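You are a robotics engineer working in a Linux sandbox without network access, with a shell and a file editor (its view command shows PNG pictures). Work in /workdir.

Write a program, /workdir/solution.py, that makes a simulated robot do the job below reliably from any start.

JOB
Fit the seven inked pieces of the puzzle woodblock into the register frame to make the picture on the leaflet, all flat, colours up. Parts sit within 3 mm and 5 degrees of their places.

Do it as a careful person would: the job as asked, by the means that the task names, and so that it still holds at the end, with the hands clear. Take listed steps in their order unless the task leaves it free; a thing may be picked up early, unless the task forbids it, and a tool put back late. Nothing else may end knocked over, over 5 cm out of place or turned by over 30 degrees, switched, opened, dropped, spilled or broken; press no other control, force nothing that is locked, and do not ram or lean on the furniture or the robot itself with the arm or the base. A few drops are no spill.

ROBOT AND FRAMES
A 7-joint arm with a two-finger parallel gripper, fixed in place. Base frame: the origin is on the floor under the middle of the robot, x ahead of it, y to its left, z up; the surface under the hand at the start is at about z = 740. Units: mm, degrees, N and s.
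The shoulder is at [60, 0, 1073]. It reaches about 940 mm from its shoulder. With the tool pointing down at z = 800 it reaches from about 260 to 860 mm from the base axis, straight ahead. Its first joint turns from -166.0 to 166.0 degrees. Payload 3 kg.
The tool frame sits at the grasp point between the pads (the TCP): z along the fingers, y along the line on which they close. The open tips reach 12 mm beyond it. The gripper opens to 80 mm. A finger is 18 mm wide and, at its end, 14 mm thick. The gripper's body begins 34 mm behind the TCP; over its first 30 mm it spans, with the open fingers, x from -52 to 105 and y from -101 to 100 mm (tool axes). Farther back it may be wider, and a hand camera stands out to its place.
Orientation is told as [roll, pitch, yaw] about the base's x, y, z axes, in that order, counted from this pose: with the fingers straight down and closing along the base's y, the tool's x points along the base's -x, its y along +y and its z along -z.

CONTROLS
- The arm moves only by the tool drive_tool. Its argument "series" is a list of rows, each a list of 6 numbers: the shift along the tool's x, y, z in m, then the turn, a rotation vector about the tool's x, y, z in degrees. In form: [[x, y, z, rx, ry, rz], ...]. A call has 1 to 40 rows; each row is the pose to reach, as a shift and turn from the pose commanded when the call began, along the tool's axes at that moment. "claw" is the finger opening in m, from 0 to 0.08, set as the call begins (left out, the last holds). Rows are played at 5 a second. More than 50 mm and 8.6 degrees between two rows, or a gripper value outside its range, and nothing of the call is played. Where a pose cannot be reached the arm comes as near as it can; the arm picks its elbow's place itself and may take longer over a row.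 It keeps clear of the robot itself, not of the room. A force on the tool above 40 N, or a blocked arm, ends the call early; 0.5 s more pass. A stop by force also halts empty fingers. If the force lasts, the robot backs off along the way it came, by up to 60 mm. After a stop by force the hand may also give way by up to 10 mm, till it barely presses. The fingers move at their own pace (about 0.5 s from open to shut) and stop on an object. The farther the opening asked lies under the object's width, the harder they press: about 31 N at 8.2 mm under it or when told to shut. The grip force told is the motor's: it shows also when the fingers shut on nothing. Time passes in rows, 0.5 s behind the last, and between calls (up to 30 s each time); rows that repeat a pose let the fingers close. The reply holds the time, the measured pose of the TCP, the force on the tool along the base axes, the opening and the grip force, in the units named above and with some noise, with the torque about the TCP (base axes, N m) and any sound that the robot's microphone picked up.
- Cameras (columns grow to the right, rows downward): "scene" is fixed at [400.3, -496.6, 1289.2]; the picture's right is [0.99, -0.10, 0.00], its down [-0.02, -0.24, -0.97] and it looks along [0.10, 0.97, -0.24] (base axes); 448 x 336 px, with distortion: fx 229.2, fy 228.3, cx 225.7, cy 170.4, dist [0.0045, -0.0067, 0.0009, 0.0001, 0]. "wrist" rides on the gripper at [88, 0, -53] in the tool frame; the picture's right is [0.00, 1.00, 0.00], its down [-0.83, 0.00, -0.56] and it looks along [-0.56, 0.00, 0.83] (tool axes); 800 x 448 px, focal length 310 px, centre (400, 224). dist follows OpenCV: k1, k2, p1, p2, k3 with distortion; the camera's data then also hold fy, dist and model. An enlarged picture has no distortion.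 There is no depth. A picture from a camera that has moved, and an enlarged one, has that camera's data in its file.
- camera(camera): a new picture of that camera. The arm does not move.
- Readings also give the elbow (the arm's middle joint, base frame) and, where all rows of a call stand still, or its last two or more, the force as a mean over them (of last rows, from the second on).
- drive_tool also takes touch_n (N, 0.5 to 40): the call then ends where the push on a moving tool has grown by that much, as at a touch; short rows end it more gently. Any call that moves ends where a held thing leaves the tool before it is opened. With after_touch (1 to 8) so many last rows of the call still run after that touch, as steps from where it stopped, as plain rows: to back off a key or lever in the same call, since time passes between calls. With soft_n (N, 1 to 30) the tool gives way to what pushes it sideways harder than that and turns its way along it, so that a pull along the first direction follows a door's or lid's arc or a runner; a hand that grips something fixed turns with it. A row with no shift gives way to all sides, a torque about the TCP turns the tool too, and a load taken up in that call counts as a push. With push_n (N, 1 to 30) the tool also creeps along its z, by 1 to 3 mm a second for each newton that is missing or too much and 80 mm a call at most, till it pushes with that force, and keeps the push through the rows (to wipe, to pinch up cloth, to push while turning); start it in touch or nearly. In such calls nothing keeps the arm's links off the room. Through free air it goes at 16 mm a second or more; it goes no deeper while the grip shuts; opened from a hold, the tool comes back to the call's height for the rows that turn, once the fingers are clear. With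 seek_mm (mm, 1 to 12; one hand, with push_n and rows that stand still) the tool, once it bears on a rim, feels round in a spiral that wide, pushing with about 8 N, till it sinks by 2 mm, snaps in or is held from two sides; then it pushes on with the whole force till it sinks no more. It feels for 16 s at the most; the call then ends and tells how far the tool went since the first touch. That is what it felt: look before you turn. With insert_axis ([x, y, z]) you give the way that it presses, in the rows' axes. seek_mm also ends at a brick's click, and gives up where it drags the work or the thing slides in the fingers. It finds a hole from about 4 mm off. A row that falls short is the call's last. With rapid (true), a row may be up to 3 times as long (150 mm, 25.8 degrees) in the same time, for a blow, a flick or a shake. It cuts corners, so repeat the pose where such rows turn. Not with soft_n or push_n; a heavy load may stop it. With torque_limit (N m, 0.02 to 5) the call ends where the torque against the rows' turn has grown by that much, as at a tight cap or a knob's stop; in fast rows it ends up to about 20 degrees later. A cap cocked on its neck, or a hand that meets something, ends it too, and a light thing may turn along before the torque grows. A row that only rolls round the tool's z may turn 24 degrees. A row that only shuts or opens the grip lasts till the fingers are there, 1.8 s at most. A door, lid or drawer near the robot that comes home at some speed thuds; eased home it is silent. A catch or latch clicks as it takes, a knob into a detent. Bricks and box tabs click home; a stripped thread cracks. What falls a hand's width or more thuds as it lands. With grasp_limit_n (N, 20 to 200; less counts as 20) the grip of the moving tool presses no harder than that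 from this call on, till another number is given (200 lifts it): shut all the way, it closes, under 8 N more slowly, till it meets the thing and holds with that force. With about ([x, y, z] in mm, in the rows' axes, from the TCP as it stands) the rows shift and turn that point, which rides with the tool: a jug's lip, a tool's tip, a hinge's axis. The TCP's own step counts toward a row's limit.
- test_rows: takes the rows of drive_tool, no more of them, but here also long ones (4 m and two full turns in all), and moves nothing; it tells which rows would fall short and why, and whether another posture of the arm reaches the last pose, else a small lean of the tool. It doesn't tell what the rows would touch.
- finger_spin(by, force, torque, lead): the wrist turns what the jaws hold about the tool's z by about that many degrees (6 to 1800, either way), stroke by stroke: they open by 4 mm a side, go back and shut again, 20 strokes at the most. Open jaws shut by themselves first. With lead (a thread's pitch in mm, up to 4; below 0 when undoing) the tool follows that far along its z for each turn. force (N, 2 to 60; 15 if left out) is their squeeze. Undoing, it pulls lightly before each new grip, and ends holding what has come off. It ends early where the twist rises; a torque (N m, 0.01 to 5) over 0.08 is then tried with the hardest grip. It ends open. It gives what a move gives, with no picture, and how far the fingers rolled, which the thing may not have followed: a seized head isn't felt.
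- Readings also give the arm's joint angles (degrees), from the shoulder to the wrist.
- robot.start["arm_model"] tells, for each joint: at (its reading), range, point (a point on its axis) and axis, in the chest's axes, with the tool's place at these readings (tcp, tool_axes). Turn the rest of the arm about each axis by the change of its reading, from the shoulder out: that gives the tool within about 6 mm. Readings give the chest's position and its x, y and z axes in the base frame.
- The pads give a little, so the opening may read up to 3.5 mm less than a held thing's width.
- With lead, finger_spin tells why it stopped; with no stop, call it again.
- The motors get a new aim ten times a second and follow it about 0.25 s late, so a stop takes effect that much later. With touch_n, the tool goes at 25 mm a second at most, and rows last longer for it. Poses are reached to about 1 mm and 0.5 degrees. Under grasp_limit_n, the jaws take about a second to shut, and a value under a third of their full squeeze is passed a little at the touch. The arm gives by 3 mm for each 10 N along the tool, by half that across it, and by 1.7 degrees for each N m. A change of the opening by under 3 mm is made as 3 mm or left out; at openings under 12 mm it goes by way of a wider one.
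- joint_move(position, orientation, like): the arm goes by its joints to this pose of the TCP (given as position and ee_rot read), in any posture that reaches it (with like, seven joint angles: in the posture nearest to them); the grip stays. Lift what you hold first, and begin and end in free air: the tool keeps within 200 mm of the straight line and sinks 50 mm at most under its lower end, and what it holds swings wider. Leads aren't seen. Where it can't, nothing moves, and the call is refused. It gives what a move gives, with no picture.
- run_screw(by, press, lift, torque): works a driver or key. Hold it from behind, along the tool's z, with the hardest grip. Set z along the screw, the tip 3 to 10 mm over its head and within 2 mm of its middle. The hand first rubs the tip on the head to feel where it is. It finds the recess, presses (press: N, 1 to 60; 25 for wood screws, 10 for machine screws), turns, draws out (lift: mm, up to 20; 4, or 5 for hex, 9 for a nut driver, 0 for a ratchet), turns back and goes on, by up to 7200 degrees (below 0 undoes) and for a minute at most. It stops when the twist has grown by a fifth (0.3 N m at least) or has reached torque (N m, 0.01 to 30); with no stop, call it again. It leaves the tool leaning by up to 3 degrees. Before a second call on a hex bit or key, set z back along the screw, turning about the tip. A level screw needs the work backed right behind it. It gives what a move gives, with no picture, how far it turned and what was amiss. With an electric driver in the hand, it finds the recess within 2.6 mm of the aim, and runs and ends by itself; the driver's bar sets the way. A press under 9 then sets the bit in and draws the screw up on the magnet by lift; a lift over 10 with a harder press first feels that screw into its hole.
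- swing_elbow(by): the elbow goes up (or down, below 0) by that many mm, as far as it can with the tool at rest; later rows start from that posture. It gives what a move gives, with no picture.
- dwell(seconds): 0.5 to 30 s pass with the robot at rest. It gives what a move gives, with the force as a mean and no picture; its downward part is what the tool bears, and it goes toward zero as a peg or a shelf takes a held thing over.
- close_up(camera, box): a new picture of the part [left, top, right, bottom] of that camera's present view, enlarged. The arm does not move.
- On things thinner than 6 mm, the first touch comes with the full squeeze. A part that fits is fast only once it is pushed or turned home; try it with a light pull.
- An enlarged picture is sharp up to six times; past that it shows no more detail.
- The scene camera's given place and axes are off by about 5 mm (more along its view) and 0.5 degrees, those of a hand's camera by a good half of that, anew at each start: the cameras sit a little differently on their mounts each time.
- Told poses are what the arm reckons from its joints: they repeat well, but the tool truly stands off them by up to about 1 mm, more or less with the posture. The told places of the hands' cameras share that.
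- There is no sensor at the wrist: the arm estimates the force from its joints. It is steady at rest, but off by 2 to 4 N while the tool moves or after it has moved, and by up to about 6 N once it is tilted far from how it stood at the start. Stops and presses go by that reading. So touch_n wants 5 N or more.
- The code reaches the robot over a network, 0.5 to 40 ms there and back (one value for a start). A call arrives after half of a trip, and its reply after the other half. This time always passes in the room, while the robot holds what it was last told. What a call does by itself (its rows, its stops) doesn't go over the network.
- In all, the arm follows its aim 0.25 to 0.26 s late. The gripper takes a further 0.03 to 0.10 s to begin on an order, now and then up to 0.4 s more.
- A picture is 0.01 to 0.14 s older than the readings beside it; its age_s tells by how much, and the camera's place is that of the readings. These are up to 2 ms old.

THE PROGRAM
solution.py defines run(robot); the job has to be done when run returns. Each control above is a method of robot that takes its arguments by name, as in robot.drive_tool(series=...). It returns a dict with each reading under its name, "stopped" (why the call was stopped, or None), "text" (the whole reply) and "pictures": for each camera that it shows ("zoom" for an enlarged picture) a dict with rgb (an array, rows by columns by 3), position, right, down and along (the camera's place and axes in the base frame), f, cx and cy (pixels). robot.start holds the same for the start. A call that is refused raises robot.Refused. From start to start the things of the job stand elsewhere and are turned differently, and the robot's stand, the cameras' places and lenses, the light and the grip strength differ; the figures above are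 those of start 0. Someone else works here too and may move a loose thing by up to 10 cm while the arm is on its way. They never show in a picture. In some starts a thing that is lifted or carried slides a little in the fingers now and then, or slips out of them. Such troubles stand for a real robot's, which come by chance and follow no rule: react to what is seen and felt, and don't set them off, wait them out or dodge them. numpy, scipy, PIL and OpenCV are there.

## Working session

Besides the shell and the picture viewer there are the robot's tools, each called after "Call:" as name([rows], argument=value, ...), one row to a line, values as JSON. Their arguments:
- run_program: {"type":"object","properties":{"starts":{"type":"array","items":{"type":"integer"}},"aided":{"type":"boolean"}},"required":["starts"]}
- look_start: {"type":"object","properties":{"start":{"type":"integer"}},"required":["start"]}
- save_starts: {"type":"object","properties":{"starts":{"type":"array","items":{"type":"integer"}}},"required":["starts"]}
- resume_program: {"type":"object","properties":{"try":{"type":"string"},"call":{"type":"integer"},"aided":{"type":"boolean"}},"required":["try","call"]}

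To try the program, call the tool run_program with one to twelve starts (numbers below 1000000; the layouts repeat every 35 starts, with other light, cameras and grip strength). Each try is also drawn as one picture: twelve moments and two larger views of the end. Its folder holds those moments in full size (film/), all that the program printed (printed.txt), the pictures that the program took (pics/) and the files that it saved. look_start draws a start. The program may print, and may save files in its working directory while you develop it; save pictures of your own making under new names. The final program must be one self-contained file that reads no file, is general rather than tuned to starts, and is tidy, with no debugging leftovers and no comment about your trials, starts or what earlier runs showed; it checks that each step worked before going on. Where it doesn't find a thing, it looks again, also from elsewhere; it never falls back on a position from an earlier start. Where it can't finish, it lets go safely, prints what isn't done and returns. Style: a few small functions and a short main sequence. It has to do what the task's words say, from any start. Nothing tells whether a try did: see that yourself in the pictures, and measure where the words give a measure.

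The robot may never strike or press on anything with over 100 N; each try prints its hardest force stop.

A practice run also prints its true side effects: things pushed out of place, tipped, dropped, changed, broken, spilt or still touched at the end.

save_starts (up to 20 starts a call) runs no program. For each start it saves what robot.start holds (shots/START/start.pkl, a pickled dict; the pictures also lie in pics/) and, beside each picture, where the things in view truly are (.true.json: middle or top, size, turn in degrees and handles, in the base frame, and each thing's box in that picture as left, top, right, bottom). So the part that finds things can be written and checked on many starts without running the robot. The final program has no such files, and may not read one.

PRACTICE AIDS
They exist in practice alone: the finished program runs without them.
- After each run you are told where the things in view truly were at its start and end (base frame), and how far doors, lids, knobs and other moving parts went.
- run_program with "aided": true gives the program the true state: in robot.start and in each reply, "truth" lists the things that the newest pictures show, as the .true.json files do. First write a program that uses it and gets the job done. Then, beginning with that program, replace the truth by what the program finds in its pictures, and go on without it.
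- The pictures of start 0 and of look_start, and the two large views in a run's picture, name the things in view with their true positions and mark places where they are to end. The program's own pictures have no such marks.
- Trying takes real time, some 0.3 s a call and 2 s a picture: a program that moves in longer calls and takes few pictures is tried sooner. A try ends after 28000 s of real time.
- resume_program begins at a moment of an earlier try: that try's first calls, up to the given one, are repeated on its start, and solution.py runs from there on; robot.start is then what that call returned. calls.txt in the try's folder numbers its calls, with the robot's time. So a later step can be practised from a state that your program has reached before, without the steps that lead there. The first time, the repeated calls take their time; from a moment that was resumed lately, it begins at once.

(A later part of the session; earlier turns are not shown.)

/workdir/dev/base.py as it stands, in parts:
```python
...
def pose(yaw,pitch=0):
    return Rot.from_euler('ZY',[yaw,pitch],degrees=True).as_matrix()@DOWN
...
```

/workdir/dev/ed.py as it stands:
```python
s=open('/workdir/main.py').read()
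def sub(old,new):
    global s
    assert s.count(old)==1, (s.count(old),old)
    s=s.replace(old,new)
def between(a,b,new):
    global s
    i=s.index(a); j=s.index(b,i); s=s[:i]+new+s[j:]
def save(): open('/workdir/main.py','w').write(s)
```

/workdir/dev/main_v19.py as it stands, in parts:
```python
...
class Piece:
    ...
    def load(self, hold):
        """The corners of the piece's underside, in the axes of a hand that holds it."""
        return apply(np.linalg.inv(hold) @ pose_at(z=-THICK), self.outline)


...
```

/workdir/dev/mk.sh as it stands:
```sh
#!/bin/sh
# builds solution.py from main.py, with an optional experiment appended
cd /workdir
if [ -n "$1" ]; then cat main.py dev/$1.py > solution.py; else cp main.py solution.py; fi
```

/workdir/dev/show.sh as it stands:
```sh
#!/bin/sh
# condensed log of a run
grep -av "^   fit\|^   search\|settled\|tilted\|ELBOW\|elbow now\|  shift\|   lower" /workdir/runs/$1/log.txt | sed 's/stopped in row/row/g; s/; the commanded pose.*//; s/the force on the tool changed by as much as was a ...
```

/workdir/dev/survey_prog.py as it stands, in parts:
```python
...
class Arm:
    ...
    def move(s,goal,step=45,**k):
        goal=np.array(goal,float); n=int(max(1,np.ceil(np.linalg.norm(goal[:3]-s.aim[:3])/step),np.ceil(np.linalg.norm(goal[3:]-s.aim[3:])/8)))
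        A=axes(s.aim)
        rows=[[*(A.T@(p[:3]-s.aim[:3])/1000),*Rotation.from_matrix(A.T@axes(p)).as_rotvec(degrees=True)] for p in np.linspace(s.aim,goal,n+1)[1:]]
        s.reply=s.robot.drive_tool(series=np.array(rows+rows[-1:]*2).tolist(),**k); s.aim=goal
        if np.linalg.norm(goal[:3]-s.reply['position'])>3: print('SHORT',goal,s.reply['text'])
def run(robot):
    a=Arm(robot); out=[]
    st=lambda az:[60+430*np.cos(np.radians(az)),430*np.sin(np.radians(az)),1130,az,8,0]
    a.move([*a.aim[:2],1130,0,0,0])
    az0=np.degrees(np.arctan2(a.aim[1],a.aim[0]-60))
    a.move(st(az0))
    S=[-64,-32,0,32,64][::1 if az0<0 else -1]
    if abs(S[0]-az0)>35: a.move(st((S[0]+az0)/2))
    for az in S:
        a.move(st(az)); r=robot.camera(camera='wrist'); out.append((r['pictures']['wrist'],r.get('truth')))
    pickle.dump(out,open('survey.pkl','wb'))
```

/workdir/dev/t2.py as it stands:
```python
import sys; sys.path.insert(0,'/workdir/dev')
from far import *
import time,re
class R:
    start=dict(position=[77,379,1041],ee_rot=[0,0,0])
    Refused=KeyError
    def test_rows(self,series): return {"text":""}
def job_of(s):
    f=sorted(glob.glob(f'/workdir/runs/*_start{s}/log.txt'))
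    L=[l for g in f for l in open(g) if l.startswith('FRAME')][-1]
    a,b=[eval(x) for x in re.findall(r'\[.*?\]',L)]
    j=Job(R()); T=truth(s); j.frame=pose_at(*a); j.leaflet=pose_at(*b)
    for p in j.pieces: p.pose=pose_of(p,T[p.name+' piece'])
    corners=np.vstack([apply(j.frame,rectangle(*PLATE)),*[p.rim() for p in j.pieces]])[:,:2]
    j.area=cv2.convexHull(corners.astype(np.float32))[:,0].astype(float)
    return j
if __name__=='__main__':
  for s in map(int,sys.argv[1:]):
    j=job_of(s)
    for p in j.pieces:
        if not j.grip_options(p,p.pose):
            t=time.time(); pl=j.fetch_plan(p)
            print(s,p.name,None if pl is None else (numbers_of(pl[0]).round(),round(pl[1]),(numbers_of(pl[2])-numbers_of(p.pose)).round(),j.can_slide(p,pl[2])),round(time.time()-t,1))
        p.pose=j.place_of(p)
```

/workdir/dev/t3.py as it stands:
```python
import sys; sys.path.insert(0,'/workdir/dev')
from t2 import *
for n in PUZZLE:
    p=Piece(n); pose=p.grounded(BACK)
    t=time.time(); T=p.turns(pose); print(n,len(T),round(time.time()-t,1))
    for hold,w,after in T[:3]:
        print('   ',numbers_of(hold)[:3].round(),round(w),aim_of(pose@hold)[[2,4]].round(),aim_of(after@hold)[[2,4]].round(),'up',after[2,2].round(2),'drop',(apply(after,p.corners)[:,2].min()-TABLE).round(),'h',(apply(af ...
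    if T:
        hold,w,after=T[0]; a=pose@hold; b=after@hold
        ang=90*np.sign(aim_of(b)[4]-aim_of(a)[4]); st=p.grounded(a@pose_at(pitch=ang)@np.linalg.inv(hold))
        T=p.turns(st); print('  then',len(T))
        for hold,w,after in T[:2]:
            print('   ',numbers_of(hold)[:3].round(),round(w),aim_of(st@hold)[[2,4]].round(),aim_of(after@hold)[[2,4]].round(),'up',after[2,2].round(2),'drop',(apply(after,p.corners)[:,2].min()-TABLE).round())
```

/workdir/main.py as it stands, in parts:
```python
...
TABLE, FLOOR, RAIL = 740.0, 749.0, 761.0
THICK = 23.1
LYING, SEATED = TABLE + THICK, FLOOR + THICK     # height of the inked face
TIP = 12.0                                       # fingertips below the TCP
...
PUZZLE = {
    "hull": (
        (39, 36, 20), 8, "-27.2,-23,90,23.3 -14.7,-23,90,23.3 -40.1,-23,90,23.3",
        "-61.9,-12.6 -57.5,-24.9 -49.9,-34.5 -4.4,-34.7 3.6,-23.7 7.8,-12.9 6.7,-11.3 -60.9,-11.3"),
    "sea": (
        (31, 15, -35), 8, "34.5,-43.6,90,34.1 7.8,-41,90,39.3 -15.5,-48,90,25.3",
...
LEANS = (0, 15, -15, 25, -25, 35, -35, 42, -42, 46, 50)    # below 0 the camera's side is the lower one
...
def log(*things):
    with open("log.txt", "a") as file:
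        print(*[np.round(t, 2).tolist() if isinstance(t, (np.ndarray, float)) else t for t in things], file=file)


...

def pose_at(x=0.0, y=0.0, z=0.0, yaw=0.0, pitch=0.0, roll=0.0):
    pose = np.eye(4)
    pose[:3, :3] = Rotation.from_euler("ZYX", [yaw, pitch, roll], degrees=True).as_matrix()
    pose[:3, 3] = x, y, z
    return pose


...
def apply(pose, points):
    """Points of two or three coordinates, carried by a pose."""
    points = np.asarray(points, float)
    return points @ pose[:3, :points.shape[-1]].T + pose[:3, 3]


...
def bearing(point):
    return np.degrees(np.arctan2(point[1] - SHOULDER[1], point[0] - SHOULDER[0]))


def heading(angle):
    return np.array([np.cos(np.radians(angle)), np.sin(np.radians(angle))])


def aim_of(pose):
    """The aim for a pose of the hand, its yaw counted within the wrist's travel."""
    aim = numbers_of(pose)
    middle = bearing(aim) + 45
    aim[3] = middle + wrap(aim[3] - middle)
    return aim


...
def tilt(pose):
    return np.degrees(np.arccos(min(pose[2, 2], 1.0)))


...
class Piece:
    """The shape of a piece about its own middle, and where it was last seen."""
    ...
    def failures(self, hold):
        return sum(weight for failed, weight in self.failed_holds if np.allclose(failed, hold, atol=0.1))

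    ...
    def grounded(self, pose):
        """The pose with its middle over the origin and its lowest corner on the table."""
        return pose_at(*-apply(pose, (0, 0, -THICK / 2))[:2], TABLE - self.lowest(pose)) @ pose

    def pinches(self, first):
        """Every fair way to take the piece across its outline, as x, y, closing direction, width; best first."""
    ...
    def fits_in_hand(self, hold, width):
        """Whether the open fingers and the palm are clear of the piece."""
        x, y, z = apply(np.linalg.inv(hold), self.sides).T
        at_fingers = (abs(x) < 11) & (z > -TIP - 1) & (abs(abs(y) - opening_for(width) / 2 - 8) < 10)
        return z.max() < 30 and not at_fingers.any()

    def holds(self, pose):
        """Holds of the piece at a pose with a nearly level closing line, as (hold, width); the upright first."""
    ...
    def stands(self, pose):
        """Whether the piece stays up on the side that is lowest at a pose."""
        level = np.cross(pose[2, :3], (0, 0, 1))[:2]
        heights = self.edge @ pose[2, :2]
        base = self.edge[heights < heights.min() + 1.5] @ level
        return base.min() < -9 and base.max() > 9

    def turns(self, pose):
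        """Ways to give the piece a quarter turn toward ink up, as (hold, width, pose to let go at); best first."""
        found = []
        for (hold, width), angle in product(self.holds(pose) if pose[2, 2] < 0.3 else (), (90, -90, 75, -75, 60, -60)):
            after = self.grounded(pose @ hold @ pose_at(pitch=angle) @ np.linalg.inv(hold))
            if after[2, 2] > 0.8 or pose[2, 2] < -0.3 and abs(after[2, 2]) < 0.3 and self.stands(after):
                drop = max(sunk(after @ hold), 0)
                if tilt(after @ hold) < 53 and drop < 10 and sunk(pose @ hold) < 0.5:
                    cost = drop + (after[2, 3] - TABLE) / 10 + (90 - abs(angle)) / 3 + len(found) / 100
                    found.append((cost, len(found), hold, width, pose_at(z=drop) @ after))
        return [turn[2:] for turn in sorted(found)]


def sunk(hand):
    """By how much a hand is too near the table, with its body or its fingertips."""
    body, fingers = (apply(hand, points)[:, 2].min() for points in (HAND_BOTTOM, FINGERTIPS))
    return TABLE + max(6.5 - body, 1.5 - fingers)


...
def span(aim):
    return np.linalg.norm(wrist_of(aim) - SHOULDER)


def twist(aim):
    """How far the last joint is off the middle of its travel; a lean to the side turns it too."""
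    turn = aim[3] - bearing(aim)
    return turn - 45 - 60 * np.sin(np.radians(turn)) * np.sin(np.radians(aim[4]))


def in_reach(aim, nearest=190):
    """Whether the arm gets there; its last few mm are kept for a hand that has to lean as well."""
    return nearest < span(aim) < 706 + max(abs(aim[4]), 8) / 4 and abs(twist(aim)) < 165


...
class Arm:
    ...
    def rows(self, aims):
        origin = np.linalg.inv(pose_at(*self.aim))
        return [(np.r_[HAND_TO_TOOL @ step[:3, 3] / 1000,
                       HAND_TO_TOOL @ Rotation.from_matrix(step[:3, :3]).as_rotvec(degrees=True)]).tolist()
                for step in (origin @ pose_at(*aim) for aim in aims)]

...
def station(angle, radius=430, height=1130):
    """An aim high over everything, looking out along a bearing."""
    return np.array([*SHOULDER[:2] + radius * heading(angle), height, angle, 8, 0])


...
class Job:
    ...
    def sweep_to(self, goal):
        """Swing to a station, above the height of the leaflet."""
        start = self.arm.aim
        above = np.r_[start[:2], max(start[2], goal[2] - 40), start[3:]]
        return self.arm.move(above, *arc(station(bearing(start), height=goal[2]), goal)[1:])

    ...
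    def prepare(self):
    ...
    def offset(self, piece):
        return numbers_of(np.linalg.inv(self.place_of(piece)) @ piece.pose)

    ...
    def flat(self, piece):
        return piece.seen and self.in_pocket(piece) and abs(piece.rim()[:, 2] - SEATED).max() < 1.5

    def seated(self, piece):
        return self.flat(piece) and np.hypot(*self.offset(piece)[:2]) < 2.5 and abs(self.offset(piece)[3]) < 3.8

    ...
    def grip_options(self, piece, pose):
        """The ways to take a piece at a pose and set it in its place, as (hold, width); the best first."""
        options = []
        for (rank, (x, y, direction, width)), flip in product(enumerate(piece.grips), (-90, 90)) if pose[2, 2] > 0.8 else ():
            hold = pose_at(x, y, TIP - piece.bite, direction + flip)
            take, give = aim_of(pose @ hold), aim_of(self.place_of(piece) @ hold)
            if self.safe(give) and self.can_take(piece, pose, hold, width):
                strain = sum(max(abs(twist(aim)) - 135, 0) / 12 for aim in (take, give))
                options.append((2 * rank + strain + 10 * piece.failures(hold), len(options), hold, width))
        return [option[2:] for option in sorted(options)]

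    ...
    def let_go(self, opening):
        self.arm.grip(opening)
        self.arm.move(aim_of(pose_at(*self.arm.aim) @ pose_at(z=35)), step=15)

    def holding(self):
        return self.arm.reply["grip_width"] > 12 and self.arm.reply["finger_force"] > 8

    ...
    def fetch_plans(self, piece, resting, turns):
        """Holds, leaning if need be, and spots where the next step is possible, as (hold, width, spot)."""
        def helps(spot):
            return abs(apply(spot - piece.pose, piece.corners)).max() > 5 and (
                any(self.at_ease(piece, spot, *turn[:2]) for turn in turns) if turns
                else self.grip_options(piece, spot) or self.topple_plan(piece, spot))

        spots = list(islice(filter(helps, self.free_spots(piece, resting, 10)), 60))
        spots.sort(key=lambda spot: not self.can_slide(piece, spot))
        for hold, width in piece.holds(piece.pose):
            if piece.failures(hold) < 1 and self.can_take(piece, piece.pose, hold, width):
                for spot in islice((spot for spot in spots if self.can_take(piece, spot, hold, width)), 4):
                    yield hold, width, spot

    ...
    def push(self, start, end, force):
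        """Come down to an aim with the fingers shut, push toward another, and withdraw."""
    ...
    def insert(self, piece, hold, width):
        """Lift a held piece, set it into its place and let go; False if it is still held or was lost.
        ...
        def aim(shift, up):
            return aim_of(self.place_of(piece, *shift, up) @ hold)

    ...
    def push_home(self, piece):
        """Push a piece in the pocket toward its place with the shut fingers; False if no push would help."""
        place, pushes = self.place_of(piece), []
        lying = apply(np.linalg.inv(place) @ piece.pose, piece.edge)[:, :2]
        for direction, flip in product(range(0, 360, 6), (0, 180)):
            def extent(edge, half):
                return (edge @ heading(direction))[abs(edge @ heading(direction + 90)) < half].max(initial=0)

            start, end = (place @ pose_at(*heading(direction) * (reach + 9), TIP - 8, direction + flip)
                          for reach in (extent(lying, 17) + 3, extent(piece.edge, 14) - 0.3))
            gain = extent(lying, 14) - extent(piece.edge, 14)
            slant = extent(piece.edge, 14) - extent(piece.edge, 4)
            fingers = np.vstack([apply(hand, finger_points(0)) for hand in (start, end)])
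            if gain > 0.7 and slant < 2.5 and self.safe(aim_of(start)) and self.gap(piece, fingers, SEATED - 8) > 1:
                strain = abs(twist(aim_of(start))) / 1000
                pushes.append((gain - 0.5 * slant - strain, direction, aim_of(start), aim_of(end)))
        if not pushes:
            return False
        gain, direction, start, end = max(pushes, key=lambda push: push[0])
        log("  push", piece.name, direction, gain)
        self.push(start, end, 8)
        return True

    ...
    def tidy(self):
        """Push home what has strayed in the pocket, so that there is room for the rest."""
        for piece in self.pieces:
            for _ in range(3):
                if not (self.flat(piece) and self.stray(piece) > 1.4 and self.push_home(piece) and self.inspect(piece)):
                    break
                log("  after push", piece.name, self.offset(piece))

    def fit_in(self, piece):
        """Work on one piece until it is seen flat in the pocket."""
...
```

```bash
cd /workdir && cp main.py dev/main_v24.py && dev/show.sh 024_start14 170 | tail -22; dev/show.sh 024_start10 170 | grep -a "sky\|FRAME"; for d in runs/02[24]_start* runs/019_start*; do grep -a -A6 "  fetch" $d/log.txt | grep -a "fetch\|  take" | sed 's/\(\.[0-9]\)[0-9]*/\1/g' | cut -c1-170; done | head -70
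```

```text
   test would fall short: row 1 2 3 4 5 6 (row 1: the arm is stretched; short by 13.0 mm and 13.0 degrees; another posture of the arm reaches the last pose)
   test would fall short: row 1 2 3 4 5 6 (row 1: the arm is stretched; short by 13.0 mm and 13.0 degrees; another posture of the arm reaches the last pose)
   test would fall short: row 1 2 3 4 5 6 (row 1: the arm is stretched; short by 14.0 mm and 15.0 degrees; another posture of the arm reaches the last pose)
   test would fall short: row 1 2 3 4 5 6 (row 1: the arm is stretched; short by 14.0 mm and 15.0 degrees; another posture of the arm reaches the last pose)
   test would fall short: row 1 2 3 4 5 6 (row 1: the arm is stretched; short by 14.0 mm and 15.0 degrees; another posture of the arm reaches the last pose)
   test would fall short: row 1 2 3 4 5 6 (row 1: the arm is stretched; short by 14.0 mm and 15.0 degrees; another posture of the arm reaches the last pose)
LOCATED cloud [446.9 809.9 763.1 -154.9 0 0]  J [56.6 44.0 13.5 58.1 -9.5 78.6 4.0] t 496.8
   test would fall short: row 1 2 3 4 6 (row 1: the arm is stretched; short by 10 mm and 7.0 degrees; another posture of the arm reaches the last pose)
   test would fall short: row 1 2 3 4 6 (row 1: the arm is stretched; short by 10 mm and 7.0 degrees; another posture of the arm reaches the last pose)
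   test would fall short: row 1 2 3 4 6 (row 1: the arm is stretched; short by 10 mm and 7.0 degrees; another posture of the arm reaches the last pose)
   test would fall short: row 1 2 3 4 6 (row 1: the arm is stretched; short by 10 mm and 7.0 degrees; another posture of the arm reaches the last pose)
   test would fall short: row 1 2 3 4 6 (row 1: the arm is stretched; short by 12.0 mm and 9.0 degrees; another posture of the arm reaches the last pose)
   test would fall short: row 1 2 3 4 6 (row 1: the arm is stretched; short by 12.0 mm and 9.0 degrees; another posture of the arm reaches the last pose)
   test would fall short: row 1 2 3 4 6 (row 1: the arm is stretched; short by 12.0 mm and 9.0 degrees; another posture of the arm reaches the last pose)
   test would fall short: row 1 2 3 4 6 (row 1: the arm is stretched; short by 12.0 mm and 9.0 degrees; another posture of the arm reaches the last pose)
END hull True [-0.6 -1.1 0 0 0 0]
END sea True [-0.6 -0.5 -0.1 -0.2 0 0]
END headland True [-0.4 -0.6 0 0.4 0 0]
END sail True [-0.7 -0.8 0 -0.2 0 0]
END sky True [-0.4 -0.7 -0.2 0.3 0 0]
END sun True [-0.9 -0.5 -0.2 1.0 0 0]
END cloud False [-306.9 195.4 -9.1 -109.6 0 0]
FRAME [494.7 441.5 761.0 -46.6 0 0] LEAFLET [667.1 501.1 740 -49.8 0 0]
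LOCATED sky [473.0 725.5 763.2 145.9 0 0]  J [64.4 43.2 -5.8 70.4 4.5 66.7 -2.3] t 396.7
LOCATED sky [472.9 725.8 763.2 145.8 0 0]  J [62.8 43.3 -3.6 70.1 2.9 66.9 -1.3] t 578.8
END sky False [-254.4 143.8 -8.9 -167.4 0 0]
  fetch hull up 1.0 -> 0.2 [155.8, 402.4, 761.2, 129.4, -25.0, -0.0] -> [147.2, 412.9, 764.4, 129.4, 50.0, -0.0] 69.3
  take hull True 68.5 69.3 30.9 [-0.1, -0.0, 0.2, -0.0, 0.2, -0.0]
  fetch hull up 0.0 -> -0.8 [141.2, 415.7, 759.1, 137.7, -15.0, -0.0] -> [140.5, 416.3, 759.2, 137.7, 45.0, -0.0] 69.3
  take hull True 68.3 69.3 30.6 [0.0, -0.1, 0.1, -0.0, 0.1, 0.0]
  fetch hull up -1.0 -> -0.2 [144.0, 406.2, 760.9, 120.4, -25.0, 0.0] -> [136.5, 418.9, 764.4, 120.4, 50.0, 0.0] 64.0
  take hull False 0.0 64.0 23.9 [0.3, -0.6, 0.3, -0.1, -0.1, -0.0]
  fetch hull up -1.0 -> -0.2 [110.9, 459.1, 761.0, 117.7, 46.0, 0.0] -> [142.9, 418.1, 767.6, 162.7, -29.0, 0.0] 69.3
  fetch hull up -1.0 -> -0.2 [110.8, 459.3, 761.1, 117.7, 46.0, -0.0] -> [142.8, 418.4, 767.6, 162.7, -29.0, -0.0] 69.3
  fetch hull up -1.0 -> -0.2 [111.0, 459.4, 761.0, 117.6, 46.0, -0.0] -> [143.0, 418.4, 767.6, 162.6, -29.0, -0.0] 69.3
  fetch hull up -1.0 -> -0.2 [115.0, 451.4, 760.9, 117.5, -25.0, 0.0] -> [130.2, 419.0, 764.4, 27.5, 50.0, 0.0] 67.3
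  take hull True 68.1 67.3 31.9 [0.1, 0.0, -0.0, -0.0, 0.0, 0.2]
  fetch hull up 0.0 -> 0.8 [117.3, 419.2, 758.5, 23.0, -15.0, 0.0] -> [127.7, 423.7, 767.4, 23.0, 45.0, 0.0] 64.0
  take hull False 0.0 64.0 23.8 [0.7, 0.0, -0.3, 0.0, -0.1, -0.1]
  fetch hull up 0.0 -> 0.8 [166.0, 380.6, 758.3, 205.6, 35.0, -0.0] -> [176.1, 385.4, 767.4, 205.6, -25.0, -0.0] 64.0
  take hull True 64.6 64.0 29.1 [0.0, 0.0, 0.0, 0.0, 0.0, 0.0]
  fetch sea up 1.0 -> 0.2 [512.5, 232.3, 761.0, 50.7, -25.0, 0.0] -> [529.2, 252.8, 843.9, 50.7, 50.0, 0.0] 25.2
  take sea True 24.8 25.2 30.9 [-0.1, -0.0, 0.6, -0.1, 0.0, 0.2]
  fetch sea up 1.0 -> -0.0 [506.9, 238.7, 761.1, 48.2, 42.0, 0.0] -> [470.5, 186.4, 880.8, 93.2, -48.0, 0.0] 39.2
  take sea True 39.1 39.2 30.6 [0.3, 0.3, 0.3, -0.2, -0.0, -0.3]
  fetch sea up 0.0 -> -0.9 [471.7, 186.4, 885.8, 93.8, 42.0, -0.0] -> [493.9, 187.0, 779.8, 138.8, -33.0, 0.0] 39.2
  take sea True 39.3 39.2 31.3 [0.2, -0.2, -0.0, 0.0, 0.1, 0.0]
  fetch sea up -1.0 -> -0.0 [406.6, 267.6, 761.0, 139.1, 42.0, -0.0] -> [460.8, 220.8, 880.8, 139.1, -48.0, -0.0] 36.3
  take sea True 36.1 36.3 31.0 [0.0, 0.0, 0.0, -0.0, 0.2, -0.0]
  fetch sea up 0.0 -> 1.0 [447.0, 233.6, 880.9, -41.5, -42.0, -0.0] -> [461.2, 193.0, 762.3, -41.5, 48.0, -0.0] 36.3
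  take sea True 36.1 36.3 31.0 [0.0, -0.4, 0.4, 0.3, -0.1, -0.3]
  fetch headland up 1.0 -> 0.2 [148.0, 627.6, 761.3, 144.3, -25.0, -0.0] -> [134.1, 637.5, 786.7, 144.2, 50.0, -0.0] 30.2
  take headland True 28.1 30.2 30.8 [-0.3, 0.2, 0.0, 0.1, -0.0, 0.1]
  fetch sail up 1.0 -> 0.2 [630.1, 382.9, 761.5, 139.6, 35.0, -0.0] -> [637.9, 370.5, 787.9, 94.7, -40.0, -0.0] 41.6
  take sail True 42.1 41.6 31.2 [-0.9, -0.1, 0.0, 0.3, -0.1, -0.0]
  fetch sky up 1.0 -> 1.0 [174.1, 767.6, 761.3, 144.2, 0.0, -0.0] -> [235.2, 527.7, 761.1, 189.2, 0.0, 0.0] 71.2
  take sky True 70.8 71.2 31.4 [-0.0, -0.2, 0.2, -0.0, -0.0, 0.0]
  fetch sky up 1.0 -> -0.0 [225.6, 525.0, 761.4, 9.0, 42.0, 0.0] -> [159.2, 528.0, 808.4, 53.9, -48.0, 0.0] 71.2
  take sky True 71.3 71.2 30.9 [0.0, 0.3, 0.1, 0.1, -0.2, 0.3]
  fetch sky up 0.0 -> -0.9 [159.8, 527.2, 827.9, 233.9, -25.0, 0.0] -> [125.0, 493.8, 764.7, 188.9, 50.0, 0.0] 71.2
  take sky True 70.8 71.2 31.2 [-0.1, 0.1, 0.6, 0.2, 0.2, -0.3]
  fetch sky up -1.0 -> 0.0 [126.7, 493.9, 760.8, 188.2, 46.0, -0.0] -> [173.7, 500.7, 827.9, 188.3, -44.0, -0.0] 71.2
  take sky True 70.8 71.2 31.0 [-0.1, -0.1, -0.4, 0.3, 0.0, 0.2]
  fetch sun up 1.0 -> 1.0 [781.8, 314.2, 761.5, 61.0, 0.0, -0.0] -> [663.3, 260.8, 761.1, 61.0, 0.0, -0.0] 34.4
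  take sun False 0.0 34.4 22.8 [0.4, -0.4, 0.1, 0.1, -0.0, -0.0]
  fetch sun up 1.0 -> 1.0 [807.0, 354.7, 761.5, 195.8, 15.0, -0.0] -> [509.1, 212.7, 761.1, 195.8, 14.9, 0.0] 40.8
  take sun True 40.0 40.8 30.5 [0.2, -0.1, -0.4, -0.0, -0.0, 0.1]
  fetch sun up 1.0 -> 0.2 [507.0, 211.9, 761.6, 55.2, 46.0, -0.0] -> [502.4, 205.1, 767.6, 55.3, -29.0, -0.0] 40.7
  take sun True 40.0 40.7 30.5 [0.2, 0.0, -0.2, -0.1, 0.0, -0.2]
  fetch sun up -0.0 -> -0.8 [498.1, 203.1, 766.5, 52.1, 50.0, 0.0] -> [495.9, 200.3, 754.9, 52.1, -10.0, 0.0] 40.7
  take sun True 39.8 40.7 30.5 [0.1, 0.1, -0.1, -0.0, -0.1, -0.2]
  fetch sun up -1.0 -> -0.2 [502.7, 209.0, 761.0, 51.4, -25.0, -0.0] -> [507.8, 215.4, 764.5, 51.4, 50.0, -0.0] 40.7
  take sun True 40.0 40.7 30.9 [0.4, 0.3, 0.2, -0.0, 0.1, -0.0]
  fetch sun up -0.0 -> 0.9 [499.5, 206.8, 762.2, 54.3, -25.0, -0.0] -> [506.6, 216.7, 766.1, 54.3, 50.0, -0.0] 40.8
  take sun True 39.8 40.8 30.7 [0.1, -0.1, 0.0, -0.1, -0.2, -0.2]
  fetch cloud up 1.0 -> -0.0 [291.5, 670.4, 761.3, -16.3, 42.0, 0.0] -> [256.0, 680.8, 802.8, -16.4, -48.0, 0.0] 31.1
  take cloud True 30.1 31.1 30.6 [0.9, -0.1, -0.2, 0.0, 0.0, -0.1]
  fetch cloud up 0.0 -> -0.9 [255.3, 677.6, 807.8, 161.8, -35.0, -0.0] -> [268.1, 667.0, 759.5, 161.8, 40.0, 0.0] 30.0
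  take cloud True 29.9 30.0 31.2 [0.4, 0.2, 0.6, 0.0, 0.2, -0.3]
  fetch cloud up -1.0 -> 0.0 [275.2, 664.6, 760.9, 161.5, 42.0, -0.0] -> [270.9, 659.9, 802.8, 161.5, -48.0, -0.0] 31.1
  take cloud True 30.4 31.1 30.9 [0.0, 0.1, 0.0, 0.1, 0.3, 0.2]
  fetch cloud up 0.0 -> 0.8 [252.0, 663.1, 801.6, 161.4, 25.0, 0.0] -> [278.1, 654.3, 789.0, 161.3, -35.0, 0.0] 29.9
  take cloud True 30.6 29.9 30.4 [0.0, 0.0, 0.0, 0.0, 0.0, 0.0]
  fetch hull up 1.0 -> 0.2 [330.3, 398.0, 761.1, 106.7, -25.0, 0.0] -> [321.3, 403.0, 764.4, 196.7, 50.0, 0.0] 64.0
  take hull False 0.0 64.0 22.5 [0.0, -0.0, 0.4, -0.0, -0.1, 0.0]
  fetch hull up 1.0 -> 0.2 [315.4, 446.1, 761.1, 136.9, 46.0, 0.0] -> [294.2, 401.9, 767.6, 46.9, -29.0, 0.0] 69.3
  take hull True 69.3 69.3 30.0 [0.4, -0.0, 0.5, -0.2, 0.2, -0.2]
  fetch hull up 0.0 -> -0.8 [289.4, 391.5, 758.5, 57.0, 42.0, -0.0] -> [319.6, 365.2, 755.6, 57.0, -18.0, -0.0] 69.3
  take hull True 69.5 69.3 30.0 [0.2, -0.0, 0.2, -0.3, 0.1, -0.5]
  fetch hull up -1.0 -> -0.2 [318.0, 362.2, 760.9, 57.4, -25.0, -0.0] -> [311.5, 411.2, 764.4, 147.4, 50.0, -0.0] 69.3
  take hull True 68.6 69.3 29.9 [0.2, -0.4, 0.6, 0.0, 0.1, -0.1]
  fetch hull up 0.0 -> 0.8 [322.5, 404.4, 758.5, -32.3, 35.0, -0.0] -> [314.1, 409.8, 767.5, -32.3, -25.0, -0.0] 69.3
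  take hull True 68.4 69.3 29.8 [0.1, -0.2, -0.2, 0.0, -0.1, 0.1]
  fetch sea up 1.0 -> 0.2 [683.2, 136.5, 761.0, 28.6, -25.0, 0.0] -> [703.7, 155.7, 843.9, 118.6, 50.0, 0.0] 25.2
  take sea True 25.3 25.2 30.2 [-0.3, -0.2, -0.1, -0.1, -0.1, -0.2]
  fetch sea up 1.0 -> 0.0 [718.5, 131.4, 761.1, 121.1, 42.0, -0.0] -> [696.9, 112.0, 880.8, 121.1, -48.0, -0.0] 39.2
```

```bash
cd /workdir && grep -a -A4 "fetch cloud" runs/024_start14/log.txt | cut -c1-200 | head; cat > dev/t5.py <<'EOF'
import sys; sys.path.insert(0,'/workdir/dev')
from tools import *
for n in sys.argv[1:]:
    p=Piece(n); rows=[]
    for direction in np.arange(0,180,15):
        along, across = p.edge @ heading(direction), p.edge @ heading(direction + 90)
        for middle in np.linspace(across.min() + 5, across.max() - 5, int(np.ptp(across) / 5)):
            w,nn,n2=(along[abs(across-middle)<h] for h in (10,5,2))
            s=np.ptp(w)-np.ptp(nn)
            if np.ptp(w)<72 and s<2.6:
                rows.append((round(abs(middle)+15*s),direction,round(middle),round(np.ptp(w),1),round(s,1),round(np.ptp(w)-np.ptp(n2),1),round(w.max()-n2.max(),1),round(n2.min()-w.min(),1)))
    print(n,len(rows))
    for r in sorted(rows)[:40]: print('  ',*r)
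EOF
python3 dev/t5.py hull cloud
```

```text
  fetch cloud up 1.0 -> 1.0 [416.9, 749.8, 761.14, 237.83, 15.0, -0.0] -> [360.36, 632.74, 761.1, 237.83, 15.0, 0.0] 57.87
   fit cloud 1 sight 0.96 share 1.0 rms 0.37 shift [0.32, 0.49, -0.23, 0.08, 0.01, -0.02]
   settled 1 [-0.03, 0.29, 0.45, 0.29, 0.32, -0.0]
  take cloud False 0.0 57.87 31.4 [-0.07, -0.26, 0.08, 0.19, 0.32, -0.0]
   fit cloud 1 sight 1.0 share 0.17 rms 2.52 shift [-3.36, -5.42, 16.4, 2.98, 10.15, -4.07]
hull 43
   0 90 0 23.3 0.0 0.0 0.0 0.0
   5 90 -5 23.4 0.0 0.0 0.0 0.0
   5 90 5 23.3 0.0 0.0 0.0 0.0
   6 0 6 69.4 0.0 1.3 0.7 0.6
   10 15 1 66.4 0.6 1.7 0.0 1.7
   10 90 -10 23.4 0.0 0.0 0.0 0.0
   10 90 10 23.3 0.0 0.0 0.0 0.0
   12 15 5 66.8 0.5 6.5 5.8 0.7
   13 165 -5 66.9 0.5 7.6 6.7 0.8
   14 165 -1 66.4 0.9 1.9 0.0 1.9
   15 90 -15 23.4 0.0 0.0 0.0 0.0
   15 90 15 23.3 0.0 0.0 0.0 0.0
   19 150 3 61.5 1.1 8.6 5.8 2.8
   20 90 -20 23.4 0.0 0.0 0.0 0.0
   20 90 20 23.3 0.0 0.0 0.0 0.0
   21 30 -3 61.6 1.2 9.6 5.7 3.9
   25 90 -25 23.4 0.0 0.4 0.0 0.4
   25 90 25 23.2 0.0 0.4 0.0 0.4
   35 15 -4 66.1 2.1 4.5 1.3 3.2
   35 165 4 65.8 2.1 4.8 1.7 3.1
   36 0 1 69.4 2.3 4.6 2.5 2.2
   36 75 17 27.0 1.3 2.1 2.1 0.0
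   36 105 -17 27.2 1.3 2.1 2.1 0.0
   39 75 12 28.3 1.8 3.3 2.1 1.3
   39 105 -12 28.5 1.8 3.4 2.1 1.3
   41 75 -2 29.2 2.5 4.1 2.1 2.0
   41 75 2 29.1 2.5 4.1 2.1 2.0
   41 75 21 25.7 1.3 2.8 2.1 0.7
   41 105 -21 25.9 1.3 2.8 2.1 0.8
   41 105 -2 29.2 2.6 4.4 2.3 2.1
   41 105 2 29.2 2.6 4.4 2.3 2.1
   45 75 -26 27.5 1.3 2.5 0.5 2.0
   45 75 -7 29.2 2.5 4.1 2.1 2.0
   45 75 7 29.1 2.5 4.1 2.1 2.0
   46 105 -7 29.2 2.6 4.1 2.1 2.1
   46 105 7 29.2 2.6 4.4 2.3 2.1
   48 120 -11 33.7 2.5 5.0 4.5 0.6
   50 75 -12 29.2 2.5 4.3 2.3 2.0
   50 105 26 27.6 1.6 2.9 0.5 2.3
   52 75 -21 28.7 2.0 3.8 1.8 2.0
cloud 33
   21 150 -16 49.9 0.4 1.6 1.2 0.5
   28 150 -20 50.0 0.5 0.7 0.0 0.7
   30 0 30 60.1 0.0 1.2 1.2 0.0
   35 150 -25 50.5 0.6 5.7 4.9 0.8
   38 165 5 39.2 2.2 3.5 2.3 1.2
   38 165 15 35.0 1.5 2.5 2.1 0.4
   39 165 0 41.8 2.6 4.0 2.3 1.7
   41 0 -18 34.2 1.5 2.7 2.7 0.0
   41 135 -9 56.4 2.1 3.6 0.1 3.5
   42 165 19 33.9 1.5 2.4 2.1 0.4
   43 0 -8 38.6 2.4 3.8 3.8 0.0
   43 15 20 65.7 1.5 4.1 1.7 2.3
   43 165 10 37.3 2.2 3.2 2.3 0.9
   44 135 -14 54.2 2.0 3.7 0.3 3.4
   44 165 -5 44.2 2.6 4.0 2.1 2.0
   45 0 -13 36.3 2.1 3.0 3.0 0.0
   46 165 24 32.8 1.4 2.3 2.1 0.3
   47 0 -47 22.9 0.0 0.0 0.0 0.0
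   47 0 -27 31.1 1.3 1.9 1.9 0.0
   47 15 24 64.5 1.5 2.3 0.0 2.3
   48 0 -32 30.0 1.1 1.9 1.9 0.0
   48 165 29 31.5 1.3 2.1 2.1 0.0
   49 0 -23 32.6 1.8 2.4 2.4 0.0
   50 165 -25 54.4 1.7 3.0 0.3 2.8
   53 0 -37 29.0 1.1 2.2 2.2 0.0
   53 165 34 30.2 1.3 2.5 2.1 0.4
   60 165 -29 56.5 2.1 3.2 0.1 3.1
   61 150 24 38.5 2.5 4.8 4.5 0.3
   63 165 44 26.7 1.3 2.3 2.3 0.0
   72 15 -38 33.8 2.3 5.3 4.3 1.0
   72 165 -34 57.9 2.5 15.3 12.6 2.8
   72 165 49 25.4 1.5 3.8 2.3 1.5
   81 150 44 29.6 2.5 5.4 4.5 1.0
```

```bash
cd /workdir && python3 - <<'EOF'
exec(open('dev/ed.py').read())
between('    def pinches(self, first):','    def fits_in_hand', '''    def pinches(self, first):
        """Every fair way to take the piece across its outline, as cost, x, y, closing direction, width.

        The piece must be about as wide amid the pads as at their ends, or it would be squeezed out.
        """
        found = [(10, *grip) for grip in self.grips]
        for direction in first + np.arange(0, 180, 10):
            along, across = self.edge @ heading(direction), self.edge @ heading(direction + 90)
            for middle in np.linspace(across.min() + 5, across.max() - 5, int(np.ptp(across) / 5)):
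                wide, narrow = (along[abs(across - middle) < half] for half in (10, 2))
                slant = np.ptp(wide) - np.ptp(narrow)
                if np.ptp(wide) < 72 and slant < 3.3:
                    x, y, _ = apply(pose_at(yaw=direction), ((wide.max() + wide.min()) / 2, middle))
                    found.append((abs(middle) / 2 + 5 * slant ** 2, x, y, direction, np.ptp(wide)))
        return found

''')
between('    def holds(self, pose):','    def stands', '''    def holds(self, pose, roll=0):
        """Holds of the piece at a pose with a nearly level closing line, as (hold, width); the surest first."""
        up = pose[2, :3]
        depth = -2 if up[2] > -0.5 else 2 - THICK
        level = np.degrees(np.arctan2(up[0], -up[1])) if abs(up[2]) < 0.99 else 0
        grips = [(cost, pose_at(x, y, depth, direction + flip), width)
                 for cost, x, y, direction, width in self.pinches(level) for flip in (-90, 90)]
        top = up[:2] * ((self.outline @ up[:2]).max() - 9)
        grips += [(10, pose_at(*top, -THICK / 2, roll=side), THICK) for side in (-90, 90)]
        for lean, (_, grip, width) in sorted(product(LEANS, grips), key=lambda way: abs(way[0]) / 2 + way[1][0]):
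            x, y, z = up @ grip[:3, :3]
            hold = grip @ pose_at(pitch=np.degrees(np.arctan2(x, z)) + lean, roll=roll)
            if abs(y) < 0.25 and self.fits_in_hand(hold, width):
                yield hold, width

''')
save()
EOF
python3 dev/t3.py
cat > dev/cover.py <<'EOF'
# max radius (piece middle from the shoulder) at which some hold is in reach, per piece and yaw
import sys; sys.path.insert(0,'/workdir/dev')
from tools import *
rolls=eval(sys.argv[1])
for n in PUZZLE:
    p=Piece(n); H=[h for r in rolls for h,w in p.holds(pose_at(z=LYING),r) if sunk(pose_at(z=LYING)@h)<0.5]
    out=[]
    for yaw in range(0,360,15):
        base=pose_at(60+850,0,LYING,yaw)
        C=sorted(H,key=lambda h:span(aim_of(base@h))+(abs(twist(aim_of(base@h)))>165)*999)[:3]
        out.append(max([r for r in range(740,1050,5) if any(in_reach(aim_of(pose_at(60+r,0,LYING,yaw)@h)) for h in C)],default=0))
    print(n[:5].ljust(5),len(H),*out,flush=True)
EOF
python3 dev/cover.py "(0,)"
```

```text
hull 2 0.3
    [  0.   6. -21.] 69 [761. -25.] [764.  50.] up -0.26 drop 1.0 h 30.0
    [  0.   6. -21.] 69 [761.  46.] [768. -29.] up -0.26 drop 4.0 h 33.0
  then 3
    [ 0.  6. -2.] 69 [758. -15.] [767.  45.] up 0.87 drop 0.0
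    [ 0.  6. -2.] 69 [758.  35.] [767. -25.] up 0.87 drop 0.0
sea 118 0.4
    [-62.   2. -21.] 36 [761.  42.] [881. -48.] up -0.0 drop 0.0 h 165.0
    [-62.   2. -21.] 36 [761.  46.] [881. -44.] up -0.0 drop 0.0 h 165.0
    [-67.   2. -21.] 36 [761.  42.] [886. -48.] up -0.0 drop 0.0 h 165.0
  then 246
    [-62.   2.  -2.] 36 [881. -42.] [762.  48.] up 1.0 drop 1.0
    [-67.   2.  -2.] 36 [886. -42.] [762.  48.] up 1.0 drop 1.0
headland 20 0.2
    [-20.  -3. -21.] 29 [761.  46.] [795. -44.] up -0.0 drop 3.0 h 79.0
    [-15.  -2. -21.] 30 [761. -25.] [791.  50.] up -0.26 drop 0.0 h 80.0
    [-11.  -2. -21.] 30 [761. -25.] [787.  50.] up -0.26 drop 0.0 h 80.0
  then 137
    [-20.  -3.  -2.] 29 [792. -42.] [762.  48.] up 1.0 drop 1.0
    [-15.  -2.  -2.] 30 [787. -25.] [773.  50.] up 0.97 drop 0.0
sail 3 0.2
    [ -2.  -9. -21.] 50 [761. -25.] [764.  50.] up -0.26 drop 1.0 h 75.0
    [ -3. -14. -21.] 52 [761. -25.] [764.  50.] up -0.26 drop 5.0 h 80.0
    [ -3. -18. -21.] 53 [761. -25.] [764.  50.] up -0.26 drop 10.0 h 84.0
  then 0
sky 35 0.1
    [-28. -10. -21.] 71 [761.  42.] [818. -48.] up -0.0 drop 0.0 h 93.0
    [-23. -10. -21.] 71 [761.  42.] [813. -48.] up -0.0 drop 0.0 h 93.0
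    [-28. -10. -21.] 71 [761.  46.] [818. -44.] up -0.0 drop 0.0 h 93.0
  then 90
    [-28. -10.  -2.] 71 [818. -42.] [762.  48.] up 1.0 drop 1.0
    [-23. -10.  -2.] 71 [813. -42.] [762.  48.] up 1.0 drop 1.0
sun 10 0.6
    [ -1.   5. -21.] 41 [761. -25.] [767.  50.] up -0.26 drop 0.0 h 41.0
    [ -1.   5. -21.] 41 [761.  46.] [768. -29.] up -0.26 drop 1.0 h 41.0
    [ -0.   1. -21.] 41 [761. -25.] [764.  50.] up -0.26 drop 2.0 h 42.0
  then 13
    [-1.  5. -2.] 41 [762. -25.] [766.  50.] up 0.97 drop 0.0
    [-1.  5. -2.] 41 [762.  46.] [768. -29.] up 0.97 drop 1.0
cloud 47 0.2
    [ -5. -26. -21.] 30 [761.  46.] [802. -44.] up -0.0 drop 0.0 h 87.0
    [ -5. -27. -21.] 31 [761.  42.] [803. -48.] up -0.0 drop 0.0 h 87.0
    [ -5. -32. -21.] 30 [761.  42.] [808. -48.] up -0.0 drop 0.0 h 87.0
  then 175
    [ -5. -26.  -2.] 30 [802. -42.] [762.  48.] up 1.0 drop 1.0
    [ -5. -27.  -2.] 31 [803. -42.] [762.  48.] up 1.0 drop 1.0
hull  640 910 910 900 880 890 895 895 890 885 895 900 910 910 910 875 890 890 890 890 890 890 890 905 910
sea   701 970 970 955 940 890 875 845 880 915 935 950 955 965 960 950 905 885 855 805 860 905 935 955 965
headl 395 910 910 875 875 865 830 840 870 890 900 915 915 915 915 875 875 865 830 845 875 890 900 905 910
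sail  325 880 885 865 865 865 860 850 870 880 885 895 900 900 895 885 895 900 905 910 910 905 895 885 880
sky   203 920 915 870 875 840 810 815 855 880 900 910 920 925 925 920 885 885 905 920 925 895 910 915 920
sun   1200 895 895 890 890 890 890 890 890 890 895 895 900 895 895 890 895 895 895 895 895 895 890 895 895
cloud 330 835 845 875 895 905 915 915 915 910 905 865 870 855 830 850 885 905 925 935 935 930 890 885 865
```

```bash
cd /workdir && python3 - <<'EOF'
exec(open('dev/ed.py').read())
sub('slant < 3.3:','slant < 4.3:')
sub('''with a nearly level closing line, as (hold, width); the surest first."""''','''with a nearly level closing line, as (cost, hold, width); the surest first."""''')
between('        for lean, (_, grip, width) in sorted(product(LEANS, grips)','    def stands', '''        ways = [(cost + abs(lean) / 2, lean, grip, width) for lean, (cost, grip, width) in product(LEANS, grips)]
        rolled = pose_at(z=-7, roll=roll) @ pose_at(z=7 + abs(roll) / 4)
        for cost, lean, grip, width in sorted(ways, key=first_item):
            x, y, z = up @ grip[:3, :3]
            hold = grip @ pose_at(pitch=np.degrees(np.arctan2(x, z)) + lean) @ rolled
            if abs(y) < 0.25 and self.fits_in_hand(hold, width):
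                yield cost, hold, width

''')
between('        found = []\n        for (hold, width), angle in product(self.holds(pose)','def sunk','''        found, holds = [], self.holds(pose) if pose[2, 2] < 0.3 else ()
        for (cost, hold, width), angle in product(holds, (90, -90, 75, -75, 60, -60)):
            after = self.grounded(pose @ hold @ pose_at(pitch=angle) @ np.linalg.inv(hold))
            if after[2, 2] > 0.8 or pose[2, 2] < -0.3 and abs(after[2, 2]) < 0.3 and self.stands(after):
                drop = max(sunk(after @ hold), 0)
                if tilt(after @ hold) < 53 and drop < 10 and sunk(pose @ hold) < 0.5:
                    cost = cost / 8 + drop + (after[2, 3] - TABLE) / 10 + (90 - abs(angle)) / 3
                    found.append((cost, hold, width, pose_at(z=drop) @ after))
        return [turn[1:] for turn in sorted(found, key=first_item)]


''')
sub('''def pose_at(x=0.0''','''def first_item(items):
    return items[0]


def pose_at(x=0.0''')
sub('''        for hold, width in piece.holds(piece.pose):
''','''        for _, hold, width in chain(*(piece.holds(piece.pose, roll) for roll in (0, 12, -12))):
''')
sub('706 + max(abs(aim[4]), 8) / 4','706 + max(np.hypot(*aim[4:]), 8) / 4')
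sub('''options.append((2 * rank + strain + 10 * piece.failures(hold), len(options), hold, width))
        return [option[2:] for option in sorted(options)]''','''options.append((2 * rank + strain + 10 * piece.failures(hold), hold, width))
        return [option[1:] for option in sorted(options, key=first_item)]''')
sub('max(pushes, key=lambda push: push[0])','max(pushes, key=first_item)')
save()
EOF
sed -i 's/for h,w in p.holds/for c,h,w in p.holds/' dev/cover.py
python3 dev/t3.py | grep -v "^    \[.*drop [0-9.]*$" ; python3 dev/cover.py "(0,12,-12)"; python3 dev/t4.py up 10 14
```

```text
hull 2 0.3
    [  0.   6. -21.] 69 [761. -25.] [764.  50.] up -0.26 drop 1.0 h 30.0
    [  0.   6. -21.] 69 [761.  46.] [768. -29.] up -0.26 drop 4.0 h 33.0
  then 3
sea 120 0.4
    [-62.   2. -21.] 36 [761.  42.] [881. -48.] up -0.0 drop 0.0 h 165.0
    [-62.   2. -21.] 36 [761.  46.] [881. -44.] up -0.0 drop 0.0 h 165.0
    [ 54.   3. -21.] 39 [761.  42.] [881. -48.] up -0.0 drop 0.0 h 165.0
  then 303
headland 28 0.2
    [-15.  -2. -21.] 30 [761. -25.] [791.  50.] up -0.26 drop 0.0 h 80.0
    [-11.  -2. -21.] 30 [761. -25.] [787.  50.] up -0.26 drop 0.0 h 80.0
    [-15.  -2. -21.] 30 [761.  35.] [791. -40.] up -0.26 drop 0.0 h 80.0
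  then 169
sail 8 0.2
    [ -2.  -9. -21.] 50 [761. -25.] [764.  50.] up -0.26 drop 1.0 h 75.0
    [ -2.  -4. -21.] 48 [761. -25.] [768.  50.] up -0.26 drop 0.0 h 75.0
    [ -2.   1. -21.] 46 [761. -25.] [773.  50.] up -0.26 drop 0.0 h 75.0
  then 10
sky 37 0.2
    [-28. -10. -21.] 71 [761.  42.] [818. -48.] up -0.0 drop 0.0 h 93.0
    [-23. -10. -21.] 71 [761.  42.] [813. -48.] up -0.0 drop 0.0 h 93.0
    [-28. -10. -21.] 71 [761.  46.] [818. -44.] up -0.0 drop 0.0 h 93.0
  then 90
sun 10 0.6
    [ -0.   1. -21.] 41 [761. -25.] [764.  50.] up -0.26 drop 2.0 h 42.0
    [ -1.   5. -21.] 41 [761. -25.] [767.  50.] up -0.26 drop 0.0 h 41.0
    [ -1.   5. -21.] 41 [761.  46.] [768. -29.] up -0.26 drop 1.0 h 41.0
  then 13
cloud 50 0.2
    [ -5. -26. -21.] 30 [761.  42.] [802. -48.] up -0.0 drop 0.0 h 87.0
    [ -5. -26. -21.] 30 [761.  46.] [802. -44.] up -0.0 drop 0.0 h 87.0
    [ -5. -27. -21.] 31 [761.  42.] [803. -48.] up -0.0 drop 0.0 h 87.0
  then 194
hull  925 915 910 900 880 890 895 895 895 885 895 900 910 910 910 910 890 890 890 890 890 890 900 910 915
sea   1281 970 970 955 940 890 875 850 890 915 935 950 960 965 960 950 905 885 855 830 860 905 935 955 965
headl 737 910 910 905 880 865 850 830 870 890 900 915 915 915 915 905 875 865 845 860 885 900 905 910 910
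sail  691 880 885 865 880 890 890 890 890 885 895 895 900 900 895 885 895 900 905 910 910 905 895 885 880
sky   471 920 915 870 875 840 835 840 860 890 915 925 930 930 930 920 890 885 905 920 925 920 910 915 920
sun   1680 895 895 895 895 895 895 895 895 895 895 895 900 900 900 890 895 895 900 900 895 895 890 895 895
cloud 708 835 845 875 895 905 915 915 920 910 905 880 870 855 835 850 885 905 925 935 935 930 890 885 865
10 hull: sea: head: sail: sky:1 sun: clou: 1
14 hull: sea: head: sail: sky: sun: clou:1 1
```

```bash
cd /workdir && ls shots | wc -l; ls shots/10 shots/10/pics; python3 - <<'EOF'
import json,glob,numpy as np
R=[]
for s in range(35):
    T={}
    for f in glob.glob(f'shots/{s}/pics/*.true.json'):
        d=json.load(open(f))
        if s==10 and not T: print(str(d)[:700])
        for t in (d if isinstance(d,list) else d.get('things',[])):
            T[t['name']]=t
    r=[round(np.hypot((t.get('middle') or t.get('top'))[0]-60,(t.get('middle') or t.get('top'))[1])) for n,t in T.items() if 'piece' in n]
    print(s,len(r),sorted(r)[-3:],end='; ')
    R+=r
R=np.array(R); print(len(R),[(k,(R>k).sum()) for k in (795,830,850,870,890)])
EOF
```

```text
35
shots/10:
pics
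start.pkl

shots/10/pics:
000_scene.json
000_scene.png
000_scene.true.json
000_wrist.json
000_wrist.png
000_wrist.true.jsonTraceback (most recent call last):
  File "<stdin>", line 10, in <module>
TypeError: 'NoneType' object is not subscriptable
```

```bash
cd /workdir && head -c 900 shots/10/pics/000_scene.true.json
```

```text
{"time_s": 0.0, "things": [{"name": "sea piece", "centre": [522.0, 222.0, 752.0], "size": [165.0, 39.0, 23.0], "yaw": 162.0, "tilt": 0, "foot_top_z": [740.0, 763.0]}, {"name": "sail piece", "centre": [817.0, 183.0, 752.0], "size": [53.0, 71.0, 23.0], "yaw": 153.0, "tilt": 0, "foot_top_z": [740.0, 763.0]}, {"name": "sun piece", "centre": [648.0, 261.0, 752.0], "size": [41.0, 37.0, 23.0], "yaw": -64.0, "tilt": 0, "foot_top_z": [740.0, 763.0]}, {"name": "sky piece", "centre": [477.0, 737.0, 752.0], "size": [93.0, 71.0, 23.0], "yaw": 146.0, "tilt": 0, "foot_top_z": [740.0, 763.0]}]}
```

```bash
cd /workdir && python3 - <<'EOF'
import json,glob,numpy as np
R=[]
for s in range(35):
    T={}
    for f in glob.glob(f'shots/{s}/pics/*.true.json'):
        for t in json.load(open(f))['things']: T[t['name']]=t
    r=[(round(np.hypot(t['centre'][0]-60,t['centre'][1])),n[:4]) for n,t in T.items() if 'piece' in n]
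    print(s,len(r),[x for x in sorted(r) if x[0]>800],end='; ')
    R+=[x[0] for x in r]
R=np.array(R); print(len(R),[(k,int((R>k).sum())) for k in (795,830,850,870,890)])
EOF
```

```text
0 7 []; 1 7 [(851, 'sky ')]; 2 7 [(892, 'clou')]; 3 7 []; 4 7 []; 5 7 [(865, 'sail')]; 6 7 []; 7 7 [(819, 'sail')]; 8 7 []; 9 6 []; 10 4 [(847, 'sky ')]; 11 7 [(811, 'sail')]; 12 7 []; 13 7 [(877, 'clou')]; 14 4 []; 15 7 []; 16 7 [(883, 'clou')]; 17 7 []; 18 7 []; 19 7 [(810, 'sun ')]; 20 6 [(820, 'sky ')]; 21 7 [(816, 'clou')]; 22 7 []; 23 4 [(824, 'sail')]; 24 7 [(805, 'head')]; 25 7 []; 26 5 []; 27 7 [(820, 'sun ')]; 28 7 [(818, 'sea ')]; 29 7 [(831, 'sky ')]; 30 7 [(827, 'clou')]; 31 7 [(806, 'hull')]; 32 7 []; 33 6 []; 34 7 []; 231 [(795, 23), (830, 7), (850, 5), (870, 3), (890, 1)]
```

```bash
cd /workdir && python3 - <<'EOF'
exec(open('dev/ed.py').read())
i=s.index('def run(robot):')
s=s[:i].rstrip()+'''

    def assemble(self):
        """Fit the pieces in, in the leaflet's order; a second round takes up what was left."""
        for piece in self.pieces * 2:
            if not self.flat(piece):
                self.fit_in(piece)
            self.tidy()

    def withdraw(self):
        """Put down what may still be held, and take the hand up and out of the way."""
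        if self.holding():
            self.arm.move(np.r_[self.arm.aim[:2], TABLE + TIP, self.arm.aim[3:]], step=5, touch_n=7)
            self.let_go(self.arm.reply["grip_width"] + 8)
        self.sweep_to(station(bearing(self.arm.aim)))


def run(robot):
    job = Job(robot)
    try:
        job.prepare()
        job.assemble()
    except (Trouble, robot.Refused) as trouble:
        print("Stopped:", trouble)
    job.withdraw()
    for piece in job.pieces:
        if piece.pose is not None:
            log("END", piece.name, job.seated(piece), job.offset(piece))
    undone = [piece.name for piece in job.pieces if not job.seated(piece)]
    print("Not in place: " + ", ".join(undone) if undone else "All seven pieces are in place.")
'''
save()
EOF
dev/mk.sh
```

```text
(no output)
```

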